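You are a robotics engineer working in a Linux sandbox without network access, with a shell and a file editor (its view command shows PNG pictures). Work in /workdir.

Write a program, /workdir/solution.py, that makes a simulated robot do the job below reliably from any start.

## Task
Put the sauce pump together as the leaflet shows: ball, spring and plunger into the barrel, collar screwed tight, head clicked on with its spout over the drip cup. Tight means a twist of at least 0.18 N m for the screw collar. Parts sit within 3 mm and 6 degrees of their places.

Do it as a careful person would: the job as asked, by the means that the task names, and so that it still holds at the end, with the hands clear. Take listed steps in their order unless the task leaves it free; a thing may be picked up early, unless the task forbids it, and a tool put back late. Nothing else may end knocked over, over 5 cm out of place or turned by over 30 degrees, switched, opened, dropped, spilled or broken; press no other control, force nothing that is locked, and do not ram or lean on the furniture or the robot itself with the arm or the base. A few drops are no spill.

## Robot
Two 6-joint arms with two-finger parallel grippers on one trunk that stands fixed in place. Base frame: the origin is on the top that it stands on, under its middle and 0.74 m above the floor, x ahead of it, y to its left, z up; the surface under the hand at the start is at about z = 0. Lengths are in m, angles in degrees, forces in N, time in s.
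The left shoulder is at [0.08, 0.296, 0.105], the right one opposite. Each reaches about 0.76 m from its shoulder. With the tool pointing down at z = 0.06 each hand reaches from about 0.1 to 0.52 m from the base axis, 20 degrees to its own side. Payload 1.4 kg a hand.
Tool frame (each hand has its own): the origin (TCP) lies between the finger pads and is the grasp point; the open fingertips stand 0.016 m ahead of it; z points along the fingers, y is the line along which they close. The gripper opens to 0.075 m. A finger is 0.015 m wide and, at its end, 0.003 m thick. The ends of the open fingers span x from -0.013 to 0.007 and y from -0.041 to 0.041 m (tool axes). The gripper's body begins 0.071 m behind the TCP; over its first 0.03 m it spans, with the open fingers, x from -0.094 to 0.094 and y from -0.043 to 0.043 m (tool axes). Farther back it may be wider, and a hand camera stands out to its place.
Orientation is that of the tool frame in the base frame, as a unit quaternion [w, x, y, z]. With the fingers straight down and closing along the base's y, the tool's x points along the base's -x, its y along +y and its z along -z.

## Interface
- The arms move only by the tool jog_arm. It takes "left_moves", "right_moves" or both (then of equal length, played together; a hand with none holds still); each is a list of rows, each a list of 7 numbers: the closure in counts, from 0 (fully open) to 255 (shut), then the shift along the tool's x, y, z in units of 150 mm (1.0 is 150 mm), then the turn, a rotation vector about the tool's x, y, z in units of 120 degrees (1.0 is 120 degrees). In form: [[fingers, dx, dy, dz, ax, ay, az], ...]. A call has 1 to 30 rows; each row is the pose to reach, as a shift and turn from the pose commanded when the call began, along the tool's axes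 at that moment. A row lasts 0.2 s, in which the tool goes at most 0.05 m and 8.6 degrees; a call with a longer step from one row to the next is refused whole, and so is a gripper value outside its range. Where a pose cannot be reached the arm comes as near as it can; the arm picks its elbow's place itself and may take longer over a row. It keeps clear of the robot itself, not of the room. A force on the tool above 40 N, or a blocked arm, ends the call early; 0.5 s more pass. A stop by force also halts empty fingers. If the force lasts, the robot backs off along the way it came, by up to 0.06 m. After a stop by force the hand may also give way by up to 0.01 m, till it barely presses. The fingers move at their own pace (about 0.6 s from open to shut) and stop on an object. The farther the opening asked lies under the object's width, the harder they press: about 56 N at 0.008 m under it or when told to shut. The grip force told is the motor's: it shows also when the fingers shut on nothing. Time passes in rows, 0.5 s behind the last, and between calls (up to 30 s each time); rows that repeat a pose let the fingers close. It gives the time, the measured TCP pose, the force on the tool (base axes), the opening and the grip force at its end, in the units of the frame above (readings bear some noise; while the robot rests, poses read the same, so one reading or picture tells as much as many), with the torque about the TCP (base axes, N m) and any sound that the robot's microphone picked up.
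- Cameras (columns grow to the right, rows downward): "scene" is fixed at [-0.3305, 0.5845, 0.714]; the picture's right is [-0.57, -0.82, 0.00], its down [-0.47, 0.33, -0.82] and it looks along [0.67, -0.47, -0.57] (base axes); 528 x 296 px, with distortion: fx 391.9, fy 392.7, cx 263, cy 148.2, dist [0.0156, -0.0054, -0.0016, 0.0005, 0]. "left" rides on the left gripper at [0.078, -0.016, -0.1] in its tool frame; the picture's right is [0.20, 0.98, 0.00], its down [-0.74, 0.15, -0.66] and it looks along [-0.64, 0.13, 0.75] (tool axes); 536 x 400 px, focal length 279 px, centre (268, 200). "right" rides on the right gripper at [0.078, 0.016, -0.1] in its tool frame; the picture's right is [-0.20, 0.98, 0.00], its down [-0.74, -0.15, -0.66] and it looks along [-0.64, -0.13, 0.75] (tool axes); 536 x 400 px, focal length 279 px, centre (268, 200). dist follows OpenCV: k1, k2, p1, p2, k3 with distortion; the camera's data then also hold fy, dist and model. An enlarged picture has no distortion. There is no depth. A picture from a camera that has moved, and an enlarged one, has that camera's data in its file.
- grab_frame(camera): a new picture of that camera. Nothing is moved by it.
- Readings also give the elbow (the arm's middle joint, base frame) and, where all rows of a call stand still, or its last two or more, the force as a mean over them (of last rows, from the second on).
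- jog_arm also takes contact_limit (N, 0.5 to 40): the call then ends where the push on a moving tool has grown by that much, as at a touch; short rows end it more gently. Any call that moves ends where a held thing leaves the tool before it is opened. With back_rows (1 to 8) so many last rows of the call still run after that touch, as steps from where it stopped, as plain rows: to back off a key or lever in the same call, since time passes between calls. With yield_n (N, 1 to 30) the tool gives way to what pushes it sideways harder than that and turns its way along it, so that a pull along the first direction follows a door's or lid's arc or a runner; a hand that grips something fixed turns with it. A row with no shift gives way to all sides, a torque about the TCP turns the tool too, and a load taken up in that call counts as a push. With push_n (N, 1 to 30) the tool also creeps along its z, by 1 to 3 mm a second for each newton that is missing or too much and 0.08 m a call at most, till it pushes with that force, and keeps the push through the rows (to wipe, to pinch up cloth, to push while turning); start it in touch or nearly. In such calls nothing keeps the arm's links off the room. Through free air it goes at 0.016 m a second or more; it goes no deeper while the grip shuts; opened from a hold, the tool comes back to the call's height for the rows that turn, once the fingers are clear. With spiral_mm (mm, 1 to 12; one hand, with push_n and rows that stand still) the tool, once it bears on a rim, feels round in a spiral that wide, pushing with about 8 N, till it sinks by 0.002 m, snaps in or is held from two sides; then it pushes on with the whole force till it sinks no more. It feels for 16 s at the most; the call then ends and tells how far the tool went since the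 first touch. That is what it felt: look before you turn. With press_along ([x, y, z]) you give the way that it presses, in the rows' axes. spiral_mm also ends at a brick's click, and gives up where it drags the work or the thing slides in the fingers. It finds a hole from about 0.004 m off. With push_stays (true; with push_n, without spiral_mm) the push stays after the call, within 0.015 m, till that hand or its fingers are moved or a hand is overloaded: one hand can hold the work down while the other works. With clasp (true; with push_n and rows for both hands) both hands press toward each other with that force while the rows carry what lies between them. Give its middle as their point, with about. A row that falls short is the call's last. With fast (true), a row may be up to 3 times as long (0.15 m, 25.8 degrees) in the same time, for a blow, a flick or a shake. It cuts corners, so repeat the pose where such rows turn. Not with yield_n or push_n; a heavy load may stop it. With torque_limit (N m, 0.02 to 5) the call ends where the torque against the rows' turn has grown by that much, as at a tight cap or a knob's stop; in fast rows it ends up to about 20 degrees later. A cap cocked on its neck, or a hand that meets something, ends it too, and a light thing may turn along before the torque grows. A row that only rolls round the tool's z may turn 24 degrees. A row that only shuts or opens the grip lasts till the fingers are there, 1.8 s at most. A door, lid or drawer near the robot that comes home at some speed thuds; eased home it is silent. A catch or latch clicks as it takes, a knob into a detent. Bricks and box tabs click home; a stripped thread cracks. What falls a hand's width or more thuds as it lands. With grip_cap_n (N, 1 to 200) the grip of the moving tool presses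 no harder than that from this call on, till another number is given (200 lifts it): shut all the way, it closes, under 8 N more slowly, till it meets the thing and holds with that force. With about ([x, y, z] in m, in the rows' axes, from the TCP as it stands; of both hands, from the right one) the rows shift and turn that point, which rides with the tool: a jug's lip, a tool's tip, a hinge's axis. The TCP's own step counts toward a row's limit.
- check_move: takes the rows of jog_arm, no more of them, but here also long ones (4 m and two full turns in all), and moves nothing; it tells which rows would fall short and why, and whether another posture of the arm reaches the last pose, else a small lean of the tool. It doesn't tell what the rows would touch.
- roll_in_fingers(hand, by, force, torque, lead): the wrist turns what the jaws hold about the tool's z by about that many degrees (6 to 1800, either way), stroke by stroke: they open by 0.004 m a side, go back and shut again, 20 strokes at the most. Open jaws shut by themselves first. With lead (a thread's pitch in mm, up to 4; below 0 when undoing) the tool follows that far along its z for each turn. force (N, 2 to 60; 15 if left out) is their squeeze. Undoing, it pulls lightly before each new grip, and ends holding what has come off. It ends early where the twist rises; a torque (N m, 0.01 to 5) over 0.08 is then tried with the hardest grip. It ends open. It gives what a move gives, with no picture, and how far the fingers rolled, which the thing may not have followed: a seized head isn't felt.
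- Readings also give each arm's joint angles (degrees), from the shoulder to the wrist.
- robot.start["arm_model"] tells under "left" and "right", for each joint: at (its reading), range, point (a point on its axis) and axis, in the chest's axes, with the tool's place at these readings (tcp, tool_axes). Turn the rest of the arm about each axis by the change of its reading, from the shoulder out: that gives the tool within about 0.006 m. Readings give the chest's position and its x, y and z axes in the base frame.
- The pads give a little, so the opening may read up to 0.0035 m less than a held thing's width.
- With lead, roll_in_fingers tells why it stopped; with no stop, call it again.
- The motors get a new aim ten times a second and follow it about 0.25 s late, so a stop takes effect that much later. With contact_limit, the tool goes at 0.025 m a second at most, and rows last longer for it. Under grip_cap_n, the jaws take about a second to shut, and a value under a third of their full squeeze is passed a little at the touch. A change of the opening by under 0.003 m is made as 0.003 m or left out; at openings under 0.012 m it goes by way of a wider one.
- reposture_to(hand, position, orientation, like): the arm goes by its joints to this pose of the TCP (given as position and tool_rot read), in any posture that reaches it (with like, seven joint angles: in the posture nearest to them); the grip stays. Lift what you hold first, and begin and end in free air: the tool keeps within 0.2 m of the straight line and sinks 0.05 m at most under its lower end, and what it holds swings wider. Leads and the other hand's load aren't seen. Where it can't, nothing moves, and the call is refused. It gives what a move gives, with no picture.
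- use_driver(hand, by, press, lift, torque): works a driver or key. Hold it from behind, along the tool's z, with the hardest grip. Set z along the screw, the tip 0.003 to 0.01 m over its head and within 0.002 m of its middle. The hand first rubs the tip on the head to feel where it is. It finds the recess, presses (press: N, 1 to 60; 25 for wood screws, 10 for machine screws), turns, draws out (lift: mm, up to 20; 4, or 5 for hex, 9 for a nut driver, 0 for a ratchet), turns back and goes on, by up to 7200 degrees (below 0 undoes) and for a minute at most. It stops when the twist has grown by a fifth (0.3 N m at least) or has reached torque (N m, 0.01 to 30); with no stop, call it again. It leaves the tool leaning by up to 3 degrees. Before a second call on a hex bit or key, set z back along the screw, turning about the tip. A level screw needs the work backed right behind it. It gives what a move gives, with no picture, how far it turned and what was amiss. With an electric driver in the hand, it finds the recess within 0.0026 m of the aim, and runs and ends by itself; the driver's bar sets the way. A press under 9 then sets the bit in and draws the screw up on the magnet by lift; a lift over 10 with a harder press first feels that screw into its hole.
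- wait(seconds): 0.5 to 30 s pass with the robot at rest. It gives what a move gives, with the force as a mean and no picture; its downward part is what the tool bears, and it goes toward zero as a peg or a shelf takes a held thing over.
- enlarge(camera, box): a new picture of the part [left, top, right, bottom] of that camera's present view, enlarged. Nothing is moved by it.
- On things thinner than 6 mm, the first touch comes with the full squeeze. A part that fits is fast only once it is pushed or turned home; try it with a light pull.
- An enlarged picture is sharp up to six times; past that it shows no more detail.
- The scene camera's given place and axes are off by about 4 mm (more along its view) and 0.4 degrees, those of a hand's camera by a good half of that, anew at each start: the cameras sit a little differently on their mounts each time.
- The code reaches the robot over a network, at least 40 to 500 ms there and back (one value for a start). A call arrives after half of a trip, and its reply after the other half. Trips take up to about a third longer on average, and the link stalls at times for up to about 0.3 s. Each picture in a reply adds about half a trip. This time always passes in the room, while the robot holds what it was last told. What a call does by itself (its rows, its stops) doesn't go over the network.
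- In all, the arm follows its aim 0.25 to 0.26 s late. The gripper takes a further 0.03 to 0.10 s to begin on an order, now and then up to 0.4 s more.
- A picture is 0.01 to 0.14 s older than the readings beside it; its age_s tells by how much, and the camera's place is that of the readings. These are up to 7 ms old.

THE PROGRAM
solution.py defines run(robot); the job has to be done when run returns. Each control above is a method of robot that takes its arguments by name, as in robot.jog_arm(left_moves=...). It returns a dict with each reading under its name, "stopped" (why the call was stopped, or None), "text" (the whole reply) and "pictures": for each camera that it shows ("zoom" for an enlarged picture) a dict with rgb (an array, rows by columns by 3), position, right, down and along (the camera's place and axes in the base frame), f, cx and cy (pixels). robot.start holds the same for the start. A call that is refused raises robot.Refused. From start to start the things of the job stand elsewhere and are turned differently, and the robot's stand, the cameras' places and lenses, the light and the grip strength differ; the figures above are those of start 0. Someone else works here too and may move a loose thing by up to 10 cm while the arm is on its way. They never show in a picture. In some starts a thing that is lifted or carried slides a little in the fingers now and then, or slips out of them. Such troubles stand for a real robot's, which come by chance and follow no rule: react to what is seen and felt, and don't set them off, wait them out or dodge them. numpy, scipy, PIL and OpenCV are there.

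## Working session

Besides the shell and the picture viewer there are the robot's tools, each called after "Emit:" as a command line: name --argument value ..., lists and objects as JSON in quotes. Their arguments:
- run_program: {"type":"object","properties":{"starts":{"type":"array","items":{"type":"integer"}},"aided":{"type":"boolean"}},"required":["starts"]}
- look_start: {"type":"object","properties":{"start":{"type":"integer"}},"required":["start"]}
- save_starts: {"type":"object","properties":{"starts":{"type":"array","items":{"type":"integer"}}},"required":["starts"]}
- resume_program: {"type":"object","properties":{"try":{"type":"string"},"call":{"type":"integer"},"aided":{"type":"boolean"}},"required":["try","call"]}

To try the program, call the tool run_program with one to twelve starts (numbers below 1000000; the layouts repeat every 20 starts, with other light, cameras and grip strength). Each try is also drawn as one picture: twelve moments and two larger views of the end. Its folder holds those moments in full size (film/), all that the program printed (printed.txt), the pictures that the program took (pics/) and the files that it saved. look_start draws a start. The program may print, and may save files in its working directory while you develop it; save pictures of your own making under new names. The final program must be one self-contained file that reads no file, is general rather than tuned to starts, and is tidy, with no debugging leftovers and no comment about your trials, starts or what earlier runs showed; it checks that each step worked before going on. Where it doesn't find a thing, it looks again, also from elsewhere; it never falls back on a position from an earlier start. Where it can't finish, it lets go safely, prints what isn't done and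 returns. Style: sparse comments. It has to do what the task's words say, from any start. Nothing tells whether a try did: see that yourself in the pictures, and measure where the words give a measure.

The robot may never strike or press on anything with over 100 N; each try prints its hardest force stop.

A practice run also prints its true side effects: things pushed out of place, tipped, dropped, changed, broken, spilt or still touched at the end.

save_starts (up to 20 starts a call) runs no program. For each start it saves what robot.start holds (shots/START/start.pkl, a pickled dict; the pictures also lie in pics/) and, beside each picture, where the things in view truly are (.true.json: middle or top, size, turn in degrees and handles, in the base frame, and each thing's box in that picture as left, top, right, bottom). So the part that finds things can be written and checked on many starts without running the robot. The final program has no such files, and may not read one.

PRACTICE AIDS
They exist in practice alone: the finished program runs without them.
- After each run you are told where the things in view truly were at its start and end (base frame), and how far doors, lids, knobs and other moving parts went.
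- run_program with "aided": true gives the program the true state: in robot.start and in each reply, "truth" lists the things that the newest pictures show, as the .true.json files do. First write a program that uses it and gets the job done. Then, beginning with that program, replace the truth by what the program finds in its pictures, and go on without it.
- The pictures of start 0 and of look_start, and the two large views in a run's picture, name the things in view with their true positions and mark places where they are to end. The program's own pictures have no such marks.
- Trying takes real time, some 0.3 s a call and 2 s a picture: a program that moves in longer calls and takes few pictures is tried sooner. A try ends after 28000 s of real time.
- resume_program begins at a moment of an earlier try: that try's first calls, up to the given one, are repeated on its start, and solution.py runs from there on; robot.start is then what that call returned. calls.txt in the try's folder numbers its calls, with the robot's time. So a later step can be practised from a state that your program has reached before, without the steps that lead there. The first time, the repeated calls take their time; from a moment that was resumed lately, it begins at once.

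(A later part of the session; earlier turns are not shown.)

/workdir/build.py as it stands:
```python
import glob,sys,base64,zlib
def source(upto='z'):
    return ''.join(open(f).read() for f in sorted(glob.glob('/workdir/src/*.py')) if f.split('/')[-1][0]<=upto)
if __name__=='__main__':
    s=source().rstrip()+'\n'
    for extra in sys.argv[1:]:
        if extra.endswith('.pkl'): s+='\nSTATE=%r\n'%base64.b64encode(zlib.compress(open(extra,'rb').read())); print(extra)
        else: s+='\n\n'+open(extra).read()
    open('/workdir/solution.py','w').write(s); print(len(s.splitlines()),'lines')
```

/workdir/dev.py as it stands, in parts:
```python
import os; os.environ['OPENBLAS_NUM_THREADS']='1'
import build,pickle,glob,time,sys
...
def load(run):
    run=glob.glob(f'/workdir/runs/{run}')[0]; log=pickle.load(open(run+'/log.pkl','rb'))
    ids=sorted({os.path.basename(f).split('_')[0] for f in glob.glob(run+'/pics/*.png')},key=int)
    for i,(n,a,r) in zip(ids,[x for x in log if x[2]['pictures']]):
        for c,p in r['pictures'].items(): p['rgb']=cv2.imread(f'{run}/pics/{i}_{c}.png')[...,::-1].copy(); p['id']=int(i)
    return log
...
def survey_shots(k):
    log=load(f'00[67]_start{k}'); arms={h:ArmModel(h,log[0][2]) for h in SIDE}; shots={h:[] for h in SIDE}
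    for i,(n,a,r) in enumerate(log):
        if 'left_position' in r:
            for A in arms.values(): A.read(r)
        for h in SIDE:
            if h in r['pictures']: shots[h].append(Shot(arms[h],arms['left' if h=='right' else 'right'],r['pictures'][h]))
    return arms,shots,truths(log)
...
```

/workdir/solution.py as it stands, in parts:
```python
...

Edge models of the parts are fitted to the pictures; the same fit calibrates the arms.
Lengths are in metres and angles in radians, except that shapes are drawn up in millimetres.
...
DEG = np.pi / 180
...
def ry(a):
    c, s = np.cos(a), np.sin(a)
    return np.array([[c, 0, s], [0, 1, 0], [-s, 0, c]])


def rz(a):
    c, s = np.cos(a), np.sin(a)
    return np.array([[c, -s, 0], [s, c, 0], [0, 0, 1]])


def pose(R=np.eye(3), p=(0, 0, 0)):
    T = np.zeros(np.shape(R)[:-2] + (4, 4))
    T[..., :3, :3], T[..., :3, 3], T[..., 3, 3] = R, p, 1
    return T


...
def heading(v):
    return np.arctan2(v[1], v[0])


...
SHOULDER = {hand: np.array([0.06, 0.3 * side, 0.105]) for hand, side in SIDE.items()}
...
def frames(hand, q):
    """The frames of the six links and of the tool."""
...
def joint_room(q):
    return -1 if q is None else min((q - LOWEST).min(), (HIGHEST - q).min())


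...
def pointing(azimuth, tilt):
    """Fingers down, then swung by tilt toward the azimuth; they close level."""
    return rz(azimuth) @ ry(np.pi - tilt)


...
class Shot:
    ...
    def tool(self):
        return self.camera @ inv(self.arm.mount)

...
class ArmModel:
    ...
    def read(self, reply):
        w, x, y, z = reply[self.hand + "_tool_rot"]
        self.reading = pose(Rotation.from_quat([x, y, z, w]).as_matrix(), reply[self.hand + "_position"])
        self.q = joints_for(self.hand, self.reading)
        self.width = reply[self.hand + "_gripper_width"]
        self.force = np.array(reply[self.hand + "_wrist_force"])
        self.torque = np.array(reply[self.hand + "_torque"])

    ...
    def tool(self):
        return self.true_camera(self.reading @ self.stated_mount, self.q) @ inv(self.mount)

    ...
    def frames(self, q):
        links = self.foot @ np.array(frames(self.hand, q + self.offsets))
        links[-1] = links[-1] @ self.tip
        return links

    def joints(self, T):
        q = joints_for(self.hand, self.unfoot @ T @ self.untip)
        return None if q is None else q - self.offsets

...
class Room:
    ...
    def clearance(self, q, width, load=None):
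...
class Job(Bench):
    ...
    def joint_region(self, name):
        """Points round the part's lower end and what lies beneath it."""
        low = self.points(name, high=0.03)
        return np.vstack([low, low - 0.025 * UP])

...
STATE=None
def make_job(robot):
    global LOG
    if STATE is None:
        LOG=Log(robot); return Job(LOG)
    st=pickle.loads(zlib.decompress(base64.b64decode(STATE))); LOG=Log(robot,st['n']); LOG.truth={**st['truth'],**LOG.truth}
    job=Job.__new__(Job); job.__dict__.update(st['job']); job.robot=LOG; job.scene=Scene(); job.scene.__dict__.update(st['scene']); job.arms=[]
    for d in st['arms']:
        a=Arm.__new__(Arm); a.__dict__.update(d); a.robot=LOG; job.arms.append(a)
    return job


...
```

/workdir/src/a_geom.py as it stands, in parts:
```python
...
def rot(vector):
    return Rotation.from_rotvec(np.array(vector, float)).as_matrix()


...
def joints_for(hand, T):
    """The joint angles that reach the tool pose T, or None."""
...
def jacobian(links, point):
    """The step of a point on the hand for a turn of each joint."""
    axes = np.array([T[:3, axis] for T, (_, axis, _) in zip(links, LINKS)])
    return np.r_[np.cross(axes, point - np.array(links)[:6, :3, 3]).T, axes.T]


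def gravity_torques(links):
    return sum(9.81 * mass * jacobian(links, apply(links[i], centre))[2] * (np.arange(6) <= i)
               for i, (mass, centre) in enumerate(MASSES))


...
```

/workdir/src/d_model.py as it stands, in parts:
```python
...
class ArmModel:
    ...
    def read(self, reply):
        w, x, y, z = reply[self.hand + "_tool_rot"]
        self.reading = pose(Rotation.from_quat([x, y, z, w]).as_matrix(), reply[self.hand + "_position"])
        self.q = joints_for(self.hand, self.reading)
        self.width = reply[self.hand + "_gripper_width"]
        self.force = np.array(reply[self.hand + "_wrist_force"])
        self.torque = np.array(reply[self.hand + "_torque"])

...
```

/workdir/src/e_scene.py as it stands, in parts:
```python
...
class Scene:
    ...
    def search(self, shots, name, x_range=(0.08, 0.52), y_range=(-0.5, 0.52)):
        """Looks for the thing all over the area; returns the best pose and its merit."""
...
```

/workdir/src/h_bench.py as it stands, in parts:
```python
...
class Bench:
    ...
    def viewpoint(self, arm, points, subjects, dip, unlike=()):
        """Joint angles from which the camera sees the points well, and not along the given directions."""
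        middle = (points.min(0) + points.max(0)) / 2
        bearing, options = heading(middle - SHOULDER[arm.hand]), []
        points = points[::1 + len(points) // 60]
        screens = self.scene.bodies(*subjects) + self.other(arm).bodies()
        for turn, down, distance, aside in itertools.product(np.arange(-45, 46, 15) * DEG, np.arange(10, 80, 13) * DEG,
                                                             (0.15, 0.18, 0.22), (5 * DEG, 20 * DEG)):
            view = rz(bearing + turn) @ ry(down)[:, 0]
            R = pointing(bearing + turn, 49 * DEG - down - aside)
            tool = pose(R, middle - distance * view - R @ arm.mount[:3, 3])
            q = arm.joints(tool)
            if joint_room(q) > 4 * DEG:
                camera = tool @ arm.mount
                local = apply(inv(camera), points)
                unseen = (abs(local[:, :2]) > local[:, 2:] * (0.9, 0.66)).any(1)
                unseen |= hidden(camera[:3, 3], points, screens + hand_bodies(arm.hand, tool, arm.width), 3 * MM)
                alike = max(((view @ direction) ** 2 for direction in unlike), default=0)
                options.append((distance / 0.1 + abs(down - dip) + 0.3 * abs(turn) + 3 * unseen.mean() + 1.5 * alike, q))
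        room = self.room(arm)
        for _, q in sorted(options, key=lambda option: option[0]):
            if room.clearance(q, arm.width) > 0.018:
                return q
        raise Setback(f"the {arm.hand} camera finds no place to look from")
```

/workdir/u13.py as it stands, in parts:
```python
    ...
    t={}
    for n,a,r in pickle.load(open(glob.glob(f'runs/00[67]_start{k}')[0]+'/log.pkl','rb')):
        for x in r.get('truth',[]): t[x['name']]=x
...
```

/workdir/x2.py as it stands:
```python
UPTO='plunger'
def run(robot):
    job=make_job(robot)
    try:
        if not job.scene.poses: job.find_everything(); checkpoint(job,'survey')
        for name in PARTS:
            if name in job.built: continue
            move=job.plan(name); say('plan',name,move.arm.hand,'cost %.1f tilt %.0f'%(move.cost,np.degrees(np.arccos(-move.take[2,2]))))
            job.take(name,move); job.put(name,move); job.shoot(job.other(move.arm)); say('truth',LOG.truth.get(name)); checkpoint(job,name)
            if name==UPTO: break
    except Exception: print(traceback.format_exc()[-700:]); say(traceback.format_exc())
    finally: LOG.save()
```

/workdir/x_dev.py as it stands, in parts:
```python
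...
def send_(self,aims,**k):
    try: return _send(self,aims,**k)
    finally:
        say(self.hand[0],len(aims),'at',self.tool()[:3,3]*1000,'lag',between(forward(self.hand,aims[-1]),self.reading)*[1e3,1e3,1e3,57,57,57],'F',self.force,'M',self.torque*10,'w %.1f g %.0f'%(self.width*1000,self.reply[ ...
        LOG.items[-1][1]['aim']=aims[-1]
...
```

Emit:
run_program --starts '[11,12]' --aided true

```text
start 11: the program ran to its end; ended at 108 s after 52 calls; force stops 0; side effects: pump lid is still touched; picture: runs/010_start11/film.png
truly, at the start (base frame, m): sauce pump jar middle [0.317, 0.022, 0.054], turned -92.0 degrees; square pump lid middle [0.229, 0.184, 0.026], turned -84.0 degrees; pump barrel middle [0.417, 0.162, 0.069], turned -108.0 degrees; valve ball middle [0.408, -0.203, 0.027], turned -92.0 degrees; pump spring middle [0.37, -0.161, 0.039], turned 164.0 degrees; pump plunger middle [0.375, 0.232, 0.078], turned -90.0 degrees; portion ring middle [0.43, -0.273, 0.015], turned 14.0 degrees; screw collar middle [0.342, -0.283, 0.027], turned 46.0 degrees; spout head middle [0.228, -0.263, 0.013], turned 50.0 degrees; left pump board middle [0.315, 0.19, 0.02], turned -90.0 degrees; right pump board middle [0.328, -0.199, 0.016], turned -92.0 degrees; sauce pump leaflet middle [0.579, 0.254, 0.133], turned -85.0 degrees; napkin middle [0.399, -0.579, 0.021], its own corners [[0.52, -0.565, 0.001], [0.462, -0.646, 0.001], [0.266, -0.597, 0.001], [0.421, -0.485, 0.015]], 26% lying open
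truly, at the end (base frame, m): sauce pump jar middle [0.317, 0.022, 0.054], turned -92.0 degrees; square pump lid middle [0.358, 0.022, 0.14], turned -92.0 degrees; pump barrel middle [0.417, 0.162, 0.069], turned -108.0 degrees; valve ball middle [0.408, -0.203, 0.027], turned -92.0 degrees; pump spring middle [0.37, -0.161, 0.039], turned 164.0 degrees; pump plunger middle [0.375, 0.232, 0.078], turned -90.0 degrees; portion ring middle [0.43, -0.273, 0.015], turned 14.0 degrees; drip cup middle [0.236, -0.153, 0.024], turned -4.0 degrees; screw collar middle [0.342, -0.283, 0.027], turned 46.0 degrees; spout head middle [0.228, -0.263, 0.013], turned 50.0 degrees; left pump board middle [0.315, 0.19, 0.02], turned -90.0 degrees; right pump board middle [0.328, -0.199, 0.016], turned -92.0 degrees; sauce pump leaflet middle [0.579, 0.254, 0.133], turned -85.0 degrees; napkin middle [0.399, -0.579, 0.021], its own corners [[0.52, -0.565, 0.001], [0.462, -0.646, 0.001], [0.266, -0.597, 0.001], [0.421, -0.485, 0.015]], 26% lying open
 (most recent call last):
  File "solution.py", line 1528, in run
    job.take(name,move); job.put(name,move); job.shoot(job.other(move.arm)); say('truth',LOG.truth.get(name)); checkpoint(job,name)
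                         ~~~~~~~^^^^^^^^^^^
  File "solution.py", line 1428, in put
    self.travel(watcher, self.viewpoint(watcher, self.joint_region(name), (name, *self.built), 22 * DEG, [own_view]))
                         ~~~~~~~~~~~~~~^^^^^^^^^^^^^^^^^^^^^^^^^^^^^^^^^^^^^^^^^^^^^^^^^^^^^^^^^^^^^^^^^^^^^^^^^^^^^
  File "solution.py", line 1322, in viewpoint
    raise Setback(f"the {arm.hand} camera finds no place to look from")
<run_path>.Setback: the right camera finds no place to look from

start 12: the program ran to its end; ended at 128 s after 52 calls; force stops 0; side effects: pump lid is still touched; picture: runs/010_start12/film.png
truly, at the start (base frame, m): sauce pump jar middle [0.255, 0.0, 0.054], turned -90.0 degrees; square pump lid middle [0.191, 0.157, 0.026], turned 150.0 degrees; pump barrel middle [0.325, 0.148, 0.071], turned -90.0 degrees; valve ball middle [0.345, -0.19, 0.027], turned -90.0 degrees; pump spring middle [0.393, -0.101, 0.03], turned -52.0 degrees; pump plunger middle [0.325, 0.232, 0.078], turned -90.0 degrees; portion ring middle [0.376, -0.267, 0.015], turned 65.0 degrees; drip cup middle [0.156, -0.129, 0.024], turned -155.0 degrees; screw collar middle [0.312, -0.132, 0.027], turned 30.0 degrees; spout head middle [0.226, -0.26, 0.016], turned -155.0 degrees; sauce pump leaflet middle [0.533, 0.299, 0.133], turned -92.0 degrees; left pump board middle [0.265, 0.19, 0.02], turned -90.0 degrees; right pump board middle [0.265, -0.19, 0.016], turned -90.0 degrees; napkin middle [0.349, -0.579, 0.021], its own corners [[0.47, -0.565, 0.001], [0.412, -0.646, 0.001], [0.216, -0.597, 0.001], [0.371, -0.485, 0.015]], 26% lying open
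truly, at the end (base frame, m): sauce pump jar middle [0.255, 0.0, 0.054], turned -90.0 degrees; square pump lid middle [0.292, 0.0, 0.139], turned -180.0 degrees; pump barrel middle [0.325, 0.148, 0.071], turned -90.0 degrees; valve ball middle [0.345, -0.19, 0.027], turned -90.0 degrees; pump spring middle [0.393, -0.101, 0.03], turned -52.0 degrees; pump plunger middle [0.325, 0.232, 0.078], turned -90.0 degrees; portion ring middle [0.376, -0.267, 0.015], turned 65.0 degrees; screw collar middle [0.312, -0.132, 0.027], turned 30.0 degrees; spout head middle [0.226, -0.26, 0.016], turned -155.0 degrees; left pump board middle [0.265, 0.19, 0.02], turned -90.0 degrees; right pump board middle [0.265, -0.19, 0.016], turned -90.0 degrees; napkin middle [0.349, -0.579, 0.021], its own corners [[0.47, -0.565, 0.001], [0.412, -0.646, 0.001], [0.216, -0.597, 0.001], [0.371, -0.485, 0.015]], 26% lying open; sauce pump leaflet middle [0.533, 0.299, 0.133], turned -92.0 degrees
 (most recent call last):
  File "solution.py", line 1528, in run
    job.take(name,move); job.put(name,move); job.shoot(job.other(move.arm)); say('truth',LOG.truth.get(name)); checkpoint(job,name)
                         ~~~~~~~^^^^^^^^^^^
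  File "solution.py", line 1428, in put
    self.travel(watcher, self.viewpoint(watcher, self.joint_region(name), (name, *self.built), 22 * DEG, [own_view]))
                         ~~~~~~~~~~~~~~^^^^^^^^^^^^^^^^^^^^^^^^^^^^^^^^^^^^^^^^^^^^^^^^^^^^^^^^^^^^^^^^^^^^^^^^^^^^^
  File "solution.py", line 1322, in viewpoint
    raise Setback(f"the {arm.hand} camera finds no place to look from")
<run_path>.Setback: the right camera finds no place to look from
```

```bash
cd /workdir; cut -c1-260 runs/010_start12/log.txt | tail -22; cat > replay.py <<'E'
"""replay.py RUN [cur extras...]: reruns a try offline on its logged replies; use via import for poking."""
import os; os.environ['OPENBLAS_NUM_THREADS']='1'
import sys,glob,pickle,cv2,tempfile,build,numpy as np
class End(BaseException): pass
class Fake:
    class Refused(Exception): pass
    def __init__(s,run,stop=10**9):
        s.dir=glob.glob(f'/workdir/runs/{run}')[0]; s.log=pickle.load(open(s.dir+'/log.pkl','rb')); s.i=0; s.stop=stop
        ids=sorted({os.path.basename(f).split('_')[0] for f in glob.glob(s.dir+'/pics/*.png')},key=int); w=[x for x in s.log if x[2]['pictures']]
        for i,(n,a,r) in zip(ids[len(ids)-len(w):],w):
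            for c,p in r['pictures'].items(): p['file']=f'{s.dir}/pics/{i}_{c}.png'
        s.start=s.get(0)
    def get(s,i):
        r=s.log[i][2]
        if 'refused' in r: raise s.Refused(r['refused'])
        return {**r,'pictures':{c:{**p,'rgb':cv2.imread(p['file'])[...,::-1].copy()} for c,p in r['pictures'].items()}}
    def __getattr__(s,n):
        def f(**k):
            s.i+=1
            if s.i>=min(len(s.log),s.stop): raise End()
            if s.log[s.i][0]!=n: print('DIVERGED at',s.i,n,s.log[s.i][0]); raise End()
            return s.get(s.i)
        return f
def replay(run,stop=10**9,source=None):
    f=Fake(run,stop); g={'__name__':'sol'}; exec(compile(open(source or f.dir+'/solution.py').read(),'sol','exec'),g)
    mk=g['make_job']; g['make_job']=lambda r:g.setdefault('JOB',mk(r)); os.makedirs('/tmp/rp',exist_ok=True); os.chdir('/tmp/rp')
    try: g['run'](f)
    except End as e:
        tb=e.__traceback__; g['FRAMES']={}
        while tb: g['FRAMES'][tb.tb_frame.f_code.co_name]=tb.tb_frame.f_locals; tb=tb.tb_next
    os.chdir('/workdir'); return g
E
cat > u14.py <<'E'
from replay import *
g=replay('010_start12'); globals().update(g); J=JOB; arm=J.arms[1]
room=J.room(arm); print(room.clearance(arm.q,arm.width))
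pts=J.joint_region('lid'); middle=(pts.min(0)+pts.max(0))/2; print(middle)
bearing=heading(middle-SHOULDER['right'])
for down,distance,aside in itertools.product(np.arange(10,80,13)*DEG,(.15,.18,.22),(5*DEG,20*DEG)):
    view=rz(bearing)@ry(down)[:,0]; R=pointing(bearing,49*DEG-down-aside); tool=pose(R,middle-distance*view-R@arm.mount[:3,3]); q=arm.joints(tool)
    if down<.7: print(round(down/DEG),distance,round(aside/DEG),tool[:3,3]*1000,round(joint_room(q)/DEG),q is not None and round(room.clearance(q,arm.width)*1000))
E
python3 u14.py | tail -22
```

```text
[41] l 2 at [249.4 326.3 197.4] lag [ 0.3  0.9 -0.4 -0.1 -0.2  0.1] F [-0.4 -0.1 -0.1] M [-0.2  0.1 -0.2] w 62.9 g 0   
[42] l 13 at [198.5 162.1  78.2] lag [ 6.9  2.5  3.9  0.  -0.9  1.6] F [ 0.7 -0.1  1.2] M [0.5 0.2 0.8] w 62.9 g 0   
[44] adjust ['l'] lid s0.78/603 d[-0.4 -0.2  0.5] err[ 1.5 -0.2  0. ] tilt 0.2/0
[45] l 1 at [191.3 160.3  76.1] lag [ 0.5  0.4 -1.4  0.2  0.3  0.2] F [ 2.5 -0.7  2.1] M [0.6 0.4 0.5] w 62.9 g 0   
[46] l 4 at [189.4 159.2  44.4] lag [-1.7 -1.6  0.6 -0.4  0.2 -0.7] F [-0.5  1.7  0.4] M [ 0.3 -0.2 -0.4] w 62.9 g 0   
[47] l 1 at [191.2 159.1  41.6] lag [-0.9 -2.1  0.6 -0.1 -0.  -0.7] F [-0.1 -0.2  1.8] M [ 0.4  0.  -0.4] w 62.9 g 0   
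[48] l 1 at [191.9 159.4  41.9] lag [ 0.  -1.8 -2.2 -0.   0.  -0.4] F [ 0.6 -1.   0.6] M [-0.1 -0.2 -0.5] w 62.9 g 0   
[49] l 1 at [192.  160.6  42.3] lag [-0.5  0.2 -2.7  0.2  0.3 -0.2] F [ 1.1 -0.8  0.3] M [-0.3 -0.3  0.5] w 62.9 g 0   
[50] l 2 at [192.  160.6  42.7] lag [-0.4  0.3 -2.1  0.2  0.1 -0.1] F [ 1.5 -1.6 -0.7] M [-0.1 -0.1  0.1] w 40.8 g 39 {'grip_cap_n': 40}  
[51] l 12 at [189.9 164.6  82.5] lag [-2.9  3.5 -8.1  1.2  0.8  0.3] F [ 0.1 -1.1 -1.9] M [0. 0. 0.] w 40.8 g 40   
[52] l 29 at [292.6   2.4 155.1] lag [-3.8  1.1  3.5 -0.2  0.4  0.3] F [-2.8  2.  -3. ] M [0.2 0.4 0.2] w 40.8 g 40   
[52] Traceback (most recent call last):
  File "solution.py", line 1528, in run
    job.take(name,move); job.put(name,move); job.shoot(job.other(move.arm)); say('truth',LOG.truth.get(name)); checkpoint(job,name)
                         ~~~~~~~^^^^^^^^^^^
  File "solution.py", line 1428, in put
    self.travel(watcher, self.viewpoint(watcher, self.joint_region(name), (name, *self.built), 22 * DEG, [own_view]))
                         ~~~~~~~~~~~~~~^^^^^^^^^^^^^^^^^^^^^^^^^^^^^^^^^^^^^^^^^^^^^^^^^^^^^^^^^^^^^^^^^^^^^^^^^^^^^
  File "solution.py", line 1322, in viewpoint
    raise Setback(f"the {arm.hand} camera finds no place to look from")
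<run_path>.Setback: the right camera finds no place to look from

sol.Setback: the right camera finds no place to look from

0.03
[ 0.3 -0.   0.1]
10 0.15 5 [295.1 -28.4 108.6] 54 -37
10 0.15 20 [286.  -40.   77.4] 41 -37
10 0.18 5 [276.9 -51.7 113.8] 52 -30
10 0.18 20 [267.8 -63.3  82.6] 41 -33
10 0.22 5 [252.6 -82.7 120.8] 48 -16
10 0.22 20 [243.5 -94.3  89.6] 39 -26
23 0.15 5 [293.5 -30.5 113.9] 35 -43
23 0.15 20 [280.3 -47.4  86.8] 24 -42
23 0.18 5 [276.4 -52.3 125.6] 33 -41
23 0.18 20 [263.2 -69.1  98.5] 23 -35
23 0.22 5 [253.7 -81.2 141.2] 30 -30
23 0.22 20 [240.5 -98.1 114.1] 20 -38
36 0.15 5 [292.6 -31.7 119.6] 17 -46
36 0.15 20 [276.  -52.9  98. ] 6 -46
36 0.18 5 [277.6 -50.8 137.2] 15 -45
36 0.18 20 [261.  -72.  115.6] 5 -42
36 0.22 5 [257.7 -76.2 160.8] 11 -41
36 0.22 20 [241.  -97.4 139.2] 2 -43
```

```bash
cd /workdir; sed -i 's/(0.15, 0.18, 0.22), (5 \* DEG, 20 \* DEG)/(0.17, 0.2, 0.24, 0.28, 0.32), (5 * DEG, 20 * DEG)/' src/h_bench.py; python3 build.py x_dev.py x2.py; cat > u14.py <<'E'
from replay import *
import time
g=replay('010_start12',source='/workdir/solution.py'); F=g['FRAMES']; print(F.keys()); print(F['travel']['arm'].frames(F['travel']['q'])[-1])
E
python3 u14.py | tail -8
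```

```text
1531 lines
dict_keys(['replay', 'run', 'put', 'travel', 'follow', 'send_', 'send', 'f'])
[[-0.5 -0.8  0.3  0.2]
 [-0.7  0.6  0.4 -0.1]
 [-0.6 -0.  -0.8  0.1]
 [ 0.   0.   0.   1. ]]
```

Emit:
run_program --starts '[11,13,2]' --aided true

```text
start 11: the program ran to its end; ended at 257 s after 200 calls; force stops 0; side effects: none; picture: runs/011_start11/film.png
truly, at the start (base frame, m): sauce pump jar middle [0.317, 0.022, 0.054], turned -92.0 degrees; square pump lid middle [0.229, 0.184, 0.026], turned -84.0 degrees; pump barrel middle [0.417, 0.162, 0.069], turned -108.0 degrees; valve ball middle [0.408, -0.203, 0.027], turned -92.0 degrees; pump spring middle [0.37, -0.161, 0.039], turned 164.0 degrees; pump plunger middle [0.375, 0.232, 0.078], turned -90.0 degrees; portion ring middle [0.43, -0.273, 0.015], turned 14.0 degrees; screw collar middle [0.342, -0.283, 0.027], turned 46.0 degrees; spout head middle [0.228, -0.263, 0.013], turned 50.0 degrees; left pump board middle [0.315, 0.19, 0.02], turned -90.0 degrees; right pump board middle [0.328, -0.199, 0.016], turned -92.0 degrees; sauce pump leaflet middle [0.579, 0.254, 0.133], turned -85.0 degrees; napkin middle [0.399, -0.579, 0.021], its own corners [[0.52, -0.565, 0.001], [0.462, -0.646, 0.001], [0.266, -0.597, 0.001], [0.421, -0.485, 0.015]], 26% lying open
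truly, at the end (base frame, m): sauce pump jar middle [0.317, 0.022, 0.054], turned -92.0 degrees; square pump lid middle [0.356, 0.02, 0.117], turned -92.0 degrees; pump barrel middle [0.355, 0.02, 0.089], turned -140.0 degrees; valve ball middle [0.355, 0.02, 0.042], turned -30.0 degrees; pump spring middle [0.37, -0.16, 0.039], turned 164.0 degrees; pump plunger middle [0.375, 0.232, 0.078], turned -90.0 degrees; portion ring middle [0.43, -0.272, 0.015], turned 14.0 degrees; drip cup middle [0.235, -0.152, 0.024], turned -4.0 degrees; screw collar middle [0.343, -0.282, 0.027], turned 46.0 degrees; spout head middle [0.228, -0.263, 0.013], turned 50.0 degrees; left pump board middle [0.315, 0.19, 0.02], turned -90.0 degrees; right pump board middle [0.328, -0.199, 0.016], turned -92.0 degrees; sauce pump leaflet middle [0.579, 0.254, 0.133], turned -85.0 degrees
(name,move); job.shoot(job.other(move.arm)); say('truth',LOG.truth.get(name)); checkpoint(job,name)
                         ~~~~~~~^^^^^^^^^^^
  File "solution.py", line 1436, in put
    self.let_go(arm, place.hover - place.drop)
    ~~~~~~~~~~~^^^^^^^^^^^^^^^^^^^^^^^^^^^^^^^
  File "solution.py", line 1453, in let_go
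    arm.slide(raised(arm.tool(), max(rise, STANDOFF)))
    ~~~~~~~~~^^^^^^^^^^^^^^^^^^^^^^^^^^^^^^^^^^^^^^^^^
  File "solution.py", line 1033, in slide
    self.follow(self.path_to(T, length))
                ~~~~~~~~~~~~^^^^^^^^^^^
  File "solution.py", line 1029, in path_to
    raise Setback(f"the {self.hand} arm cannot reach")
<run_path>.Setback: the right arm cannot reach

start 13: the program ran to its end; ended at 101 s after 49 calls; force stops 0; side effects: none; picture: runs/011_start13/film.png
truly, at the start (base frame, m): sauce pump jar middle [0.308, 0.053, 0.054], turned -89.0 degrees; square pump lid middle [0.225, 0.214, 0.026], turned 46.0 degrees; pump barrel middle [0.377, 0.202, 0.071], turned -89.0 degrees; valve ball middle [0.395, -0.14, 0.027], turned -90.0 degrees; pump spring middle [0.295, -0.132, 0.039], turned -116.0 degrees; pump plunger middle [0.375, 0.286, 0.078], turned -89.0 degrees; portion ring middle [0.437, -0.137, 0.012], turned -93.0 degrees; drip cup middle [0.243, -0.1, 0.024], turned -90.0 degrees; screw collar middle [0.406, -0.234, 0.025], turned 48.0 degrees; spout head middle [0.29, -0.185, 0.022], turned -90.0 degrees; left pump board middle [0.316, 0.242, 0.02], turned -89.0 degrees; sauce pump leaflet middle [0.581, 0.319, 0.133], turned -94.0 degrees; right pump board middle [0.315, -0.14, 0.016], turned -90.0 degrees; napkin middle [0.399, -0.529, 0.021], its own corners [[0.52, -0.515, 0.001], [0.462, -0.596, 0.001], [0.266, -0.547, 0.001], [0.421, -0.435, 0.015]], 26% lying open
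truly, at the end (base frame, m): sauce pump jar middle [0.308, 0.053, 0.054], turned -89.0 degrees; square pump lid middle [0.223, 0.217, 0.026], turned 41.0 degrees; pump barrel middle [0.377, 0.202, 0.071], turned -89.0 degrees; valve ball middle [0.395, -0.14, 0.027], turned -90.0 degrees; pump spring middle [0.295, -0.132, 0.039], turned -116.0 degrees; pump plunger middle [0.375, 0.286, 0.078], turned -89.0 degrees; portion ring middle [0.437, -0.137, 0.012], turned -93.0 degrees; screw collar middle [0.406, -0.234, 0.025], turned 48.0 degrees; spout head middle [0.29, -0.185, 0.022], turned -90.0 degrees; left pump board middle [0.316, 0.242, 0.02], turned -89.0 degrees; right pump board middle [0.315, -0.14, 0.016], turned -90.0 degrees; napkin middle [0.399, -0.529, 0.021], its own corners [[0.52, -0.515, 0.001], [0.462, -0.596, 0.001], [0.266, -0.547, 0.001], [0.421, -0.435, 0.015]], 26% lying open; sauce pump leaflet middle [0.581, 0.319, 0.133], turned -94.0 degrees
2, in take
    arm.slide(raised(arm.tool(), 0.045), 0.004)
    ~~~~~~~~~^^^^^^^^^^^^^^^^^^^^^^^^^^^^^^^^^^
  File "solution.py", line 1033, in slide
    self.follow(self.path_to(T, length))
    ~~~~~~~~~~~^^^^^^^^^^^^^^^^^^^^^^^^^
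  File "solution.py", line 1019, in follow
    self.send(aims)
    ~~~~~~~~~^^^^^^
  File "solution.py", line 1500, in send_
    try: return _send(self,aims,**k)
                ~~~~~^^^^^^^^^^^^^^^
  File "solution.py", line 1009, in send
    raise Setback(f"the {self.hand} arm was stopped: {self.reply['stopped']}")
<run_path>.Setback: the left arm was stopped: stopped in row 10 (left hand): the held thing left the tool; the commanded pose is now the measured one

start 2: the program ran to its end; ended at 203 s after 150 calls; force stops 0; side effects: pump board right is still touched; pump ball is still touched; pump spring is still touched; picture: runs/011_start2/film.png
truly, at the start (base frame, m): sauce pump jar middle [0.285, 0.071, 0.054], turned -90.0 degrees; square pump lid middle [0.222, 0.23, 0.026], turned -40.0 degrees; pump barrel middle [0.423, 0.273, 0.069], turned -81.0 degrees; valve ball middle [0.395, -0.14, 0.027], turned -90.0 degrees; pump spring middle [0.399, -0.177, 0.039], turned 73.0 degrees; pump plunger middle [0.375, 0.282, 0.078], turned -90.0 degrees; portion ring middle [0.217, -0.154, 0.015], turned -81.0 degrees; drip cup middle [0.392, -0.048, 0.022], turned 179.0 degrees; screw collar middle [0.32, -0.098, 0.027], turned -90.0 degrees; spout head middle [0.293, -0.212, 0.016], turned -150.0 degrees; left pump board middle [0.315, 0.24, 0.02], turned -90.0 degrees; right pump board middle [0.315, -0.14, 0.016], turned -90.0 degrees; sauce pump leaflet middle [0.583, 0.328, 0.133], turned -91.0 degrees; napkin middle [0.399, -0.529, 0.021], its own corners [[0.52, -0.515, 0.001], [0.462, -0.596, 0.001], [0.266, -0.547, 0.001], [0.421, -0.435, 0.015]], 26% lying open
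truly, at the end (base frame, m): sauce pump jar middle [0.285, 0.071, 0.054], turned -90.0 degrees; square pump lid middle [0.324, 0.07, 0.117], turned -90.0 degrees; pump barrel middle [0.323, 0.07, 0.089], turned -124.0 degrees; valve ball middle [0.395, -0.14, 0.027], turned -90.0 degrees; pump spring middle [0.399, -0.177, 0.039], turned 73.0 degrees; pump plunger middle [0.375, 0.282, 0.078], turned -90.0 degrees; portion ring middle [0.217, -0.154, 0.015], turned -80.0 degrees; drip cup middle [0.392, -0.048, 0.022], turned 179.0 degrees; screw collar middle [0.32, -0.098, 0.027], turned -90.0 degrees; spout head middle [0.293, -0.212, 0.016], turned -150.0 degrees; right pump board middle [0.315, -0.14, 0.016], turned -90.0 degrees; left pump board middle [0.315, 0.24, 0.02], turned -90.0 degrees; sauce pump leaflet middle [0.583, 0.328, 0.133], turned -91.0 degrees; napkin middle [0.399, -0.529, 0.021], its own corners [[0.52, -0.515, 0.001], [0.462, -0.596, 0.001], [0.266, -0.547, 0.001], [0.421, -0.435, 0.015]], 26% lying open
^^^^^
  File "solution.py", line 1398, in take
    arm.fingers(0, handling.squeeze)
    ~~~~~~~~~~~^^^^^^^^^^^^^^^^^^^^^
  File "solution.py", line 1060, in fingers
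    self.send([self.aim] * 2, **({"grip_cap_n": force} if force else {}))
    ~~~~~~~~~^^^^^^^^^^^^^^^^^^^^^^^^^^^^^^^^^^^^^^^^^^^^^^^^^^^^^^^^^^^^
  File "solution.py", line 1500, in send_
    try: return _send(self,aims,**k)
                ~~~~~^^^^^^^^^^^^^^^
  File "solution.py", line 1009, in send
    raise Setback(f"the {self.hand} arm was stopped: {self.reply['stopped']}")
<run_path>.Setback: the right arm was stopped: stopped in row 1 (right hand): the held thing left the tool; the commanded pose is now the measured one
```

```bash
cd /workdir; cat > lg.py <<'E'
import sys,glob,re
f=glob.glob(f'runs/{sys.argv[1]}/log.txt')[0]; a,b=int(sys.argv[2]),int(sys.argv[3]); pat=sys.argv[4] if len(sys.argv)>4 else ''
for l in open(f):
    m=re.match(r'\[(\d+)\]',l)
    if m and a<=int(m[1])<=b and re.search(pat,l): print(re.sub(r'\[ +','[',re.sub(r' +',' ',l.rstrip())).replace('; the commanded pose is now the measured one','')[:330])
E
python3 lg.py 011_start11 52 145
```

```text
[55] adjust ['l', 'r'] lid s0.64/850 d[1.6 1.7 -1.7] err[2.6 -1.2 -3. ] tilt 1.1/1 | jar s0.57/527 d[-0.4 0.9 0.1] err[2.1 0.3 0.3] tilt 0.1/0
[56] l 1 at [355.2 21.5 147.3] lag [-0.5 -1.5 2.7 0.1 -0.3 -0. ] F [-0.2 -0.1 0.5] M [0.3 0.2 0.6] w 40.8 g 39
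[57] l 1 at [354.6 22.1 145.7] lag [-1.1 -0.6 1.3 0.1 -0.1 -0.1] F [0.8 0. -0.2] M [-0.2 0. 0.2] w 40.8 g 40
[61] adjust ['l', 'r'] lid s0.64/849 d[-0.8 -0.6 -0.2] err[3.2 -1.1 -3. ] tilt 0.3/0 | jar s0.70/540 d[-0.2 -1.1 0.1] err[2. -0.6 0.5] tilt 0.1/0
[62] l 1 at [353.9 21.8 145.8] lag [-2.2 0.4 0.6 0.3 0. -0.3] F [-0.4 1.2 -1.3] M [-0.2 -0.1 0.4] w 40.8 g 40
[63] l 1 at [354.7 21.6 145.4] lag [-2. 1. -0. 0.4 0.1 -0.3] F [-2.9 1.7 -2.5] M [-0.3 0. 0.2] w 40.8 g 40
[64] l 1 at [354.2 21.3 146.1] lag [-1.4 -0.3 -1.5 0.3 0.4 -0.3] F [2.3 -3. 0. ] M [0.3 0.1 0.2] w 40.8 g 40
[65] l 1 at [354.6 21.6 146. ] lag [-0.9 -1. -1.1 0.2 0.3 -0.4] F [1.1 -1.8 0. ] M [-0.1 0. 0.5] w 40.8 g 40
[66] l 2 at [354. 21. 141.6] lag [-0.6 -0.8 -2.2 0.4 0.6 -0.4] F [1.9 -2.1 1.9] M [0.5 0.3 -0.2] w 40.8 g 40
[67] l 2 at [354.9 21.8 137.4] lag [-0.6 -0.9 -2.4 0.4 0.6 -0.5] F [2.1 -2. 1.2] M [0. 0.3 0.2] w 40.8 g 40
[68] l 2 at [354.9 21.6 134. ] lag [0.3 -0.2 -1.7 0.2 0.2 -0.3] F [1.8 -1.3 0.5] M [0.3 0.7 0.2] w 40.6 g 39
[69] l 2 at [355.2 21.8 130.7] lag [0.7 0.2 -1. 0.5 0.1 -0.3] F [1.9 -2. 1.1] M [0.6 0.6 0.4] w 40.6 g 40
[70] l 2 at [354.8 21.3 130.6] lag [0.8 0.3 2.9 0.3 -0.1 -0.2] F [2.3 -2.6 4.6] M [2.3 0.6 -0.2] w 40.6 g 40
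[74] adjust ['l', 'r'] lid s0.64/845 d[-0.4 -0.3 -0.1] err[2.1 -1.8 -2.3] tilt 0.3/0 | jar s0.63/418 d[0. -0.1 0.1] err[2. -0.7 0.5] tilt 0.2/0
[75] l 2 at [354.9 21.5 130.3] lag [0.3 0.4 0. 0.1 0.1 0. ] F [0.8 -0.5 1.1] M [0.7 -0.7 -0.3] w 40.6 g 40
[76] l 2 at [354.6 20.9 130.4] lag [0. -0.2 0.1 0.1 -0.1 -0.1] F [0.9 -1.2 0.3] M [-0.1 0.1 0.1] w 51.7 g 0
[77] l 5 at [354.7 21.6 165.7] lag [-0. 0.5 2.1 -0.3 -0.3 -0. ] F [-2.5 1.2 -1.5] M [-0.4 -0.4 0.1] w 51.7 g 0
[78] truth {'name': 'square pump lid', 'centre': [0.355, 0.021, 0.117], 'size': [0.114, 0.114, 0.034], 'yaw': -93.0, 'tilt': 0, 'foot_top_z': [0.1, 0.134]}
[78] ===== lid t=0 cpu=42
[78] plan barrel left cost 2.1 tilt 32
[79] r 11 at [252.3 -326.5 201.5] lag [3.7 2.2 -3.7 0. 0.2 0.9] F [-0.3 1.2 -2.3] M [0.1 -0.2 0. ] w 75.0 g 0
[80] l 2 at [355. 21.7 165.8] lag [0.3 0.6 2.2 -0.3 -0.3 -0. ] F [-1.4 1.5 -1. ] M [-0.3 -0.4 -0.3] w 60.7 g 0
[81] l 9 at [411.9 161.3 164.7] lag [-1.1 -3.6 -3.3 0.1 1.1 -1.1] F [3.6 -2.1 2.3] M [-0.1 0.6 0. ] w 60.7 g 0
[83] adjust ['l'] barrel s0.83/370 d[-1.6 0.6 0.5] err[1.6 0.5 0.7] tilt 0.8/0
[84] l 1 at [412.4 165.7 164.3] lag [-2. 0.5 -0.2 0.1 -0.4 -0.5] F [-2.8 0.6 -1.4] M [-0.1 -0.2 -0.3] w 60.7 g 0
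[85] l 1 at [414.7 164.1 166.8] lag [1.1 1.1 2.4 -0.2 -0.6 0.1] F [-1.2 0.7 -1.6] M [-0.2 0. 0. ] w 60.7 g 0
[86] l 4 at [416. 162.1 137.9] lag [2.6 -1.3 1.7 0. -0. -0.3] F [0.2 0.1 -0.6] M [-0.4 0.1 -0.5] w 60.7 g 0
[87] l 1 at [413.3 165.1 130.5] lag [-0.7 -0.1 -2.3 0.3 0.8 0.1] F [1.6 -0.7 1. ] M [0.2 0.4 -0.3] w 60.7 g 0
[88] l 1 at [414.1 163.9 130.6] lag [-1.4 1.7 -3.7 0. 0.6 0.6] F [-0.7 -0.3 -0.8] M [-0.2 0.2 -0.2] w 60.7 g 0
[89] l 2 at [414.8 163.5 131. ] lag [-0.1 0.9 -2. 0. 0.2 0.3] F [-1.3 0.2 0. ] M [-0.3 0. -0.1] w 37.9 g 29 {'grip_cap_n': 30}
[90] l 12 at [413.7 163.9 173.1] lag [-0.9 1.2 -1.4 -0.3 -0.2 0.3] F [-1.3 -0.6 -1.6] M [0. -0.6 0.1] w 37.9 g 30
[91] l 18 at [356.3 23.5 263. ] lag [5.7 0.2 0.1 0.4 -0.4 1.1] F [2.8 -3.1 4.2] M [-0.1 -0.1 0.5] w 37.9 g 29
[92] r 12 at [297.4 -76.6 149. ] lag [2.2 -2.8 3.7 -0.1 -0.2 -1.1] F [0.2 -0.4 0.6] M [-0.7 0.5 -0.6] w 75.0 g 0
[96] adjust ['l', 'r'] barrel s0.88/323 d[1.7 -0.2 -0.2] err[2.4 -0.6 0.5] tilt 0.5/1 | jar s0.79/119 d[-0.1 -0.4 0. ] err[2. -1. 0.6] tilt 0.2/0 | lid s0.60/631 d[-0.1 0.7 1.5] err[1.7 -1.1 -0.9] tilt 1.0/0
[97] l 1 at [352.6 24.1 257. ] lag [0.1 1.7 -2.4 0.5 0.9 0.5] F [2.1 -1.1 2.6] M [0.4 0.2 0.5] w 37.9 g 29
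[98] l 1 at [354.5 23.8 256. ] lag [-0.4 -0.8 -3.3 0.2 0.6 -0.1] F [2.5 -3. 2.9] M [0.6 0.8 -0.1] w 37.9 g 29
[99] l 1 at [352.9 23.3 258.5] lag [-0.2 0.3 -3.6 -0. 0.6 -0.1] F [2.1 -0.7 0.8] M [-0.2 0.3 0.1] w 37.9 g 30
[100] l 1 at [353. 23.1 259.1] lag [-0.7 1. 4. -1. -0.6 -0.1] F [-1.8 1.1 -2.2] M [-0.4 0.1 0.1] w 37.9 g 29
[101] l 1 at [354.1 23.2 258.9] lag [-1.3 -0.7 3.6 -0.3 -0.6 -0.3] F [0.3 0.8 -0.6] M [-0.2 0. -0.3] w 37.9 g 29
[102] l 1 at [354. 23. 258.9] lag [0.7 1.7 6.4 -0.6 -0.9 0.1] F [0.9 0.3 0.1] M [-0.1 0.4 0. ] w 37.9 g 29
[103] l 1 at [353.9 22.4 258. ] lag [0.8 1.5 2. 0.3 -0.2 0.2] F [-1.6 2.3 -3. ] M [0. -0.1 -0.2] w 37.9 g 30
[104] l 1 at [353.8 20.8 257. ] lag [1.8 -0.8 -2.3 0.4 0.3 -0.1] F [0.2 0.1 0.3] M [-0.3 -0.1 0.1] w 37.9 g 29
[108] adjust ['l', 'r'] barrel s0.88/328 d[-0.3 0.8 0.4] err[2.2 -0. 0.7] tilt 0.4/0 | jar s0.75/116 d[-0. 0.5 0. ] err[2. -0.6 0.6] tilt 0.2/0 | lid s0.57/682 d[0.6 -0.6 -0.2] err[2.2 -1.8 -1.1] tilt 1.3/0
[109] l 1 at [354.8 21.3 252.3] lag [-0.3 -1.7 -6.4 0.9 0.7 -0.4] F [2.1 -2. 1.9] M [0.1 0.3 -0.2] w 37.9 g 29
[110] l 1 at [355.1 22.5 255.2] lag [-0.4 -0. -6.7 1.1 0.7 -0.3] F [-1.6 1.1 -3.1] M [-0.2 -0.1 0. ] w 37.9 g 29
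[111] l 1 at [353.7 20.9 259. ] lag [-0.1 0.2 -2.7 0.5 0.2 -0.2] F [2.4 -1.9 2. ] M [0.2 0.1 -0.3] w 37.9 g 30
[112] l 1 at [353.5 22.7 257.1] lag [-1.8 0.7 2.6 -0.4 -0.5 -0.3] F [-2. 2.1 -3.8] M [-0.4 -0.5 -0.1] w 37.9 g 30
[113] l 1 at [354.2 23.2 257. ] lag [-1.4 0.8 2.4 -0.3 -0.5 -0.2] F [-1.7 1.9 -2.4] M [-0.1 -0.3 0.4] w 37.9 g 29
[114] l 1 at [353.8 21.2 256.4] lag [-0.1 0.5 1.8 -0.3 -0.4 -0.1] F [-1.1 2.2 -3.4] M [-0.3 0.2 0. ] w 37.9 g 29
[115] l 1 at [355.9 21.4 257.3] lag [0.2 -0.9 2.5 -0.4 -0.5 -0.3] F [-2.4 1.5 -3.5] M [-0.4 -0.1 0.4] w 37.9 g 30
[116] l 1 at [354.6 21.5 257.3] lag [2.7 -1.9 0.1 -0.1 -0.2 -0.1] F [-0.3 0.3 -0.9] M [-0.4 -0.2 -0.2] w 37.9 g 29
[117] l 2 at [355.1 22.4 251.1] lag [0.1 -0.5 -3.6 1. 0.5 -0.3] F [0.9 -2. 2.7] M [0.4 0.5 -0.1] w 37.9 g 29
[118] l 2 at [355.6 22.2 245.6] lag [0.6 -0.7 -5.2 1.1 0.6 -0.2] F [2.6 -2.4 0.9] M [0.3 0.1 -0.5] w 37.9 g 29
[119] l 2 at [355.1 22.3 243.4] lag [0.1 -0.5 -3.4 1. 0.3 -0.2] F [2.9 -2.1 3.4] M [0.9 0.4 -0.1] w 37.9 g 29
[120] l 2 at [354.6 22.8 240.2] lag [-0.4 -0. -2.5 1. 0.3 -0.2] F [2.3 -0.7 1.2] M [0.5 0.2 -0.1] w 37.9 g 30
[121] l 2 at [355.3 22.1 234.7] lag [0.3 -0.7 -4. 1.1 0.6 -0.2] F [1. -2.7 2.1] M [0.5 0.3 0.2] w 37.9 g 29
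[122] l 2 at [355.2 22.2 231.8] lag [0.2 -0.6 -2.9 1.1 0.6 -0.2] F [0.5 -1.6 2. ] M [0.3 0. -0.4] w 37.9 g 29
[123] l 2 at [355.5 22.3 226.5] lag [0.5 -0.5 -4.3 1.1 0.6 -0.2] F [1.3 -1.6 1.9] M [0.1 0.4 -0.1] w 37.9 g 29
[124] l 2 at [355.3 22.2 222.3] lag [0.3 -0.6 -4.5 1.1 0.6 -0.2] F [2.6 -1.6 0.8] M [0.2 0.3 -0.2] w 37.9 g 29
[125] l 2 at [355.2 22.3 218.7] lag [0.2 -0.5 -4.1 1.1 0.6 -0.2] F [2.3 -2.7 1.8] M [0.3 0.4 -0.4] w 37.9 g 29
[126] l 2 at [355.1 22.3 214.3] lag [0.1 -0.5 -4.5 1.1 0.6 -0.2] F [2. -1.7 1.6] M [0.3 0.2 -0.2] w 37.9 g 29
[127] l 2 at [355.2 22.4 210.9] lag [0.2 -0.4 -3.9 1.1 0.6 -0.1] F [1.6 -1.5 1.8] M [0.6 0.2 -0.1] w 37.9 g 29
[128] l 2 at [355.2 22.5 206.7] lag [0.1 -0.4 -4.1 1. 0.4 -0.1] F [1.1 -1. 1.4] M [0.7 0.6 0.1] w 37.9 g 28
[129] l 2 at [355.2 22.4 202.7] lag [0.2 -0.4 -4. 1. 0.3 -0.2] F [2. -2.1 1.5] M [0.2 0.3 -0.3] w 37.9 g 30
[130] l 2 at [355.2 22.4 199.1] lag [0.2 -0.4 -3.6 1.1 0.4 -0.2] F [1. -2.2 0.7] M [0.3 0.4 -0.1] w 37.9 g 30
[131] l 2 at [355.1 22.5 194.3] lag [-0. -0.3 -4.4 1. 0.3 -0.2] F [1.5 -1.3 1.6] M [0.4 0.4 -0.2] w 37.9 g 29
[132] l 2 at [355.3 23. 190.7] lag [0.3 0.3 -4. 1. 0.3 -0.2] F [1.5 -2.8 1.9] M [0.5 0.6 0.2] w 37.9 g 30
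[133] l 2 at [355.4 22.8 186.8] lag [0.4 0.2 -3.9 1. 0.3 -0.2] F [1.9 -1.2 1.4] M [0.5 0.4 0.1] w 37.9 g 29
[134] l 2 at [355.2 22.9 182.2] lag [0. 0.2 -4.5 1. 0.3 -0.2] F [1.3 -1. 0.4] M [0.5 0.6 0.2] w 37.9 g 29
[135] l 2 at [355.3 22.9 179.1] lag [0.1 0.2 -3.6 0.9 0.3 -0.2] F [1.9 -1.5 0.7] M [0.7 0.1 0.2] w 37.9 g 30
[136] l 2 at [355.3 23. 174.8] lag [0.5 0.7 -3.9 0.9 0.3 -0.2] F [2. -2.2 1.2] M [0.6 -0.1 -0.2] w 37.9 g 29
[137] l 2 at [354.9 22.9 171.6] lag [0.6 1.1 -3.1 0.9 0.3 -0.1] F [1.5 -1.9 0. ] M [0.3 0.1 -0.1] w 37.9 g 29
[138] l 2 at [354.8 23.2 166.9] lag [0.2 1.2 -3.8 0.9 0.3 -0.1] F [2.2 -1.8 0.4] M [0.4 0.4 0.4] w 37.9 g 29
[139] l 2 at [354.9 22.8 163.3] lag [0.4 0.9 -3.4 0.9 0.3 -0.1] F [2. -1.4 0.1] M [0.4 0.4 0.2] w 37.9 g 30
[140] l 2 at [355.3 22.9 159. ] lag [0.3 0.5 -3.7 1. 0.2 -0.1] F [0.9 -1.5 1.3] M [0.5 0.3 0.3] w 37.9 g 29
[141] l 2 at [355.1 22.9 154.7] lag [-0.1 0.3 -4. 1. 0.2 -0.1] F [1.3 -1.4 1.3] M [0.5 0.6 0.2] w 37.9 g 29
[142] l 2 at [355.3 22.8 152.7] lag [0.1 0.2 -2. 0.8 0.2 -0.1] F [2.7 -2.6 1.5] M [0.6 0.7 0.2] w 37.9 g 29
[143] l 2 at [355.2 23.1 152.2] lag [-0. 0.5 1.6 0.5 0. -0.2] F [1.5 -2. 2.5] M [0.6 0.7 0.2] w 37.9 g 29
[144] l 2 at [354.5 22.3 151.4] lag [0.2 1.4 8. 0.2 -0.4 -0.1] F [0.2 0.7 5. ] M [0.4 0.5 -0.5] w 37.9 g 30
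```

```bash
cd /workdir; cat > u15.py <<'E'
from dev import *
def chain(run,h):
    log=pickle.load(open(glob.glob(f'runs/{run}')[0]+'/log.pkl','rb')); out=[]
    def rd(r):
        w,x,y,z=r[h+'_tool_rot']; return pose(Rotation.from_quat([x,y,z,w]).as_matrix(),r[h+'_position'])
    C=rd(log[0][2])
    for i,(n,a,r) in enumerate(log):
        if n=='jog_arm' and h+'_moves' in a:
            w=np.array(a[h+'_moves'][-1]); C=C@pose(rot(w[4:]*120*DEG),w[1:4]*.15)
            if r['stopped']: C=rd(r)
            q=joints_for(h,rd(r)); L=frames(h,q); tau=jacobian(L,L[-1][:3,3]).T@np.r_[r[h+'_wrist_force'],r[h+'_torque']]
            out.append((i,joints_for(h,C),q,tau,gravity_torques(L),len(a[h+'_moves']),r[h+'_grip_force']))
    return out
if __name__=='__main__':
    import matplotlib; matplotlib.use('Agg'); import matplotlib.pyplot as P
    o=chain(sys.argv[1],sys.argv[2]); I=np.array([x[0] for x in o]); C,Q,T,G=[np.array([x[k] for x in o]) for k in(1,2,3,4)]
    f,ax=P.subplots(6,2,figsize=(16,13),gridspec_kw=dict(width_ratios=[3,1]))
    for j in range(6):
        e=np.degrees(C-Q)[:,j]; d=np.sign(np.r_[0,np.diff(C[:,j])])
        ax[j,0].plot(I,e,'k-',lw=.5); ax[j,0].scatter(I,e,c=np.where(d>0,'r','b'),s=12); ax[j,0].grid()
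        ax[j,1].scatter(e,T[:,j],s=8); ax[j,1].grid()
    P.tight_layout(); P.savefig('v/a.png',dpi=80)
E
python3 u15.py 011_start11 left
```

```text
Traceback (most recent call last):
  File "/workdir/u15.py", line 15, in <module>
    import matplotlib; matplotlib.use('Agg'); import matplotlib.pyplot as P
    ^^^^^^^^^^^^^^^^^
ModuleNotFoundError: No module named 'matplotlib'
```

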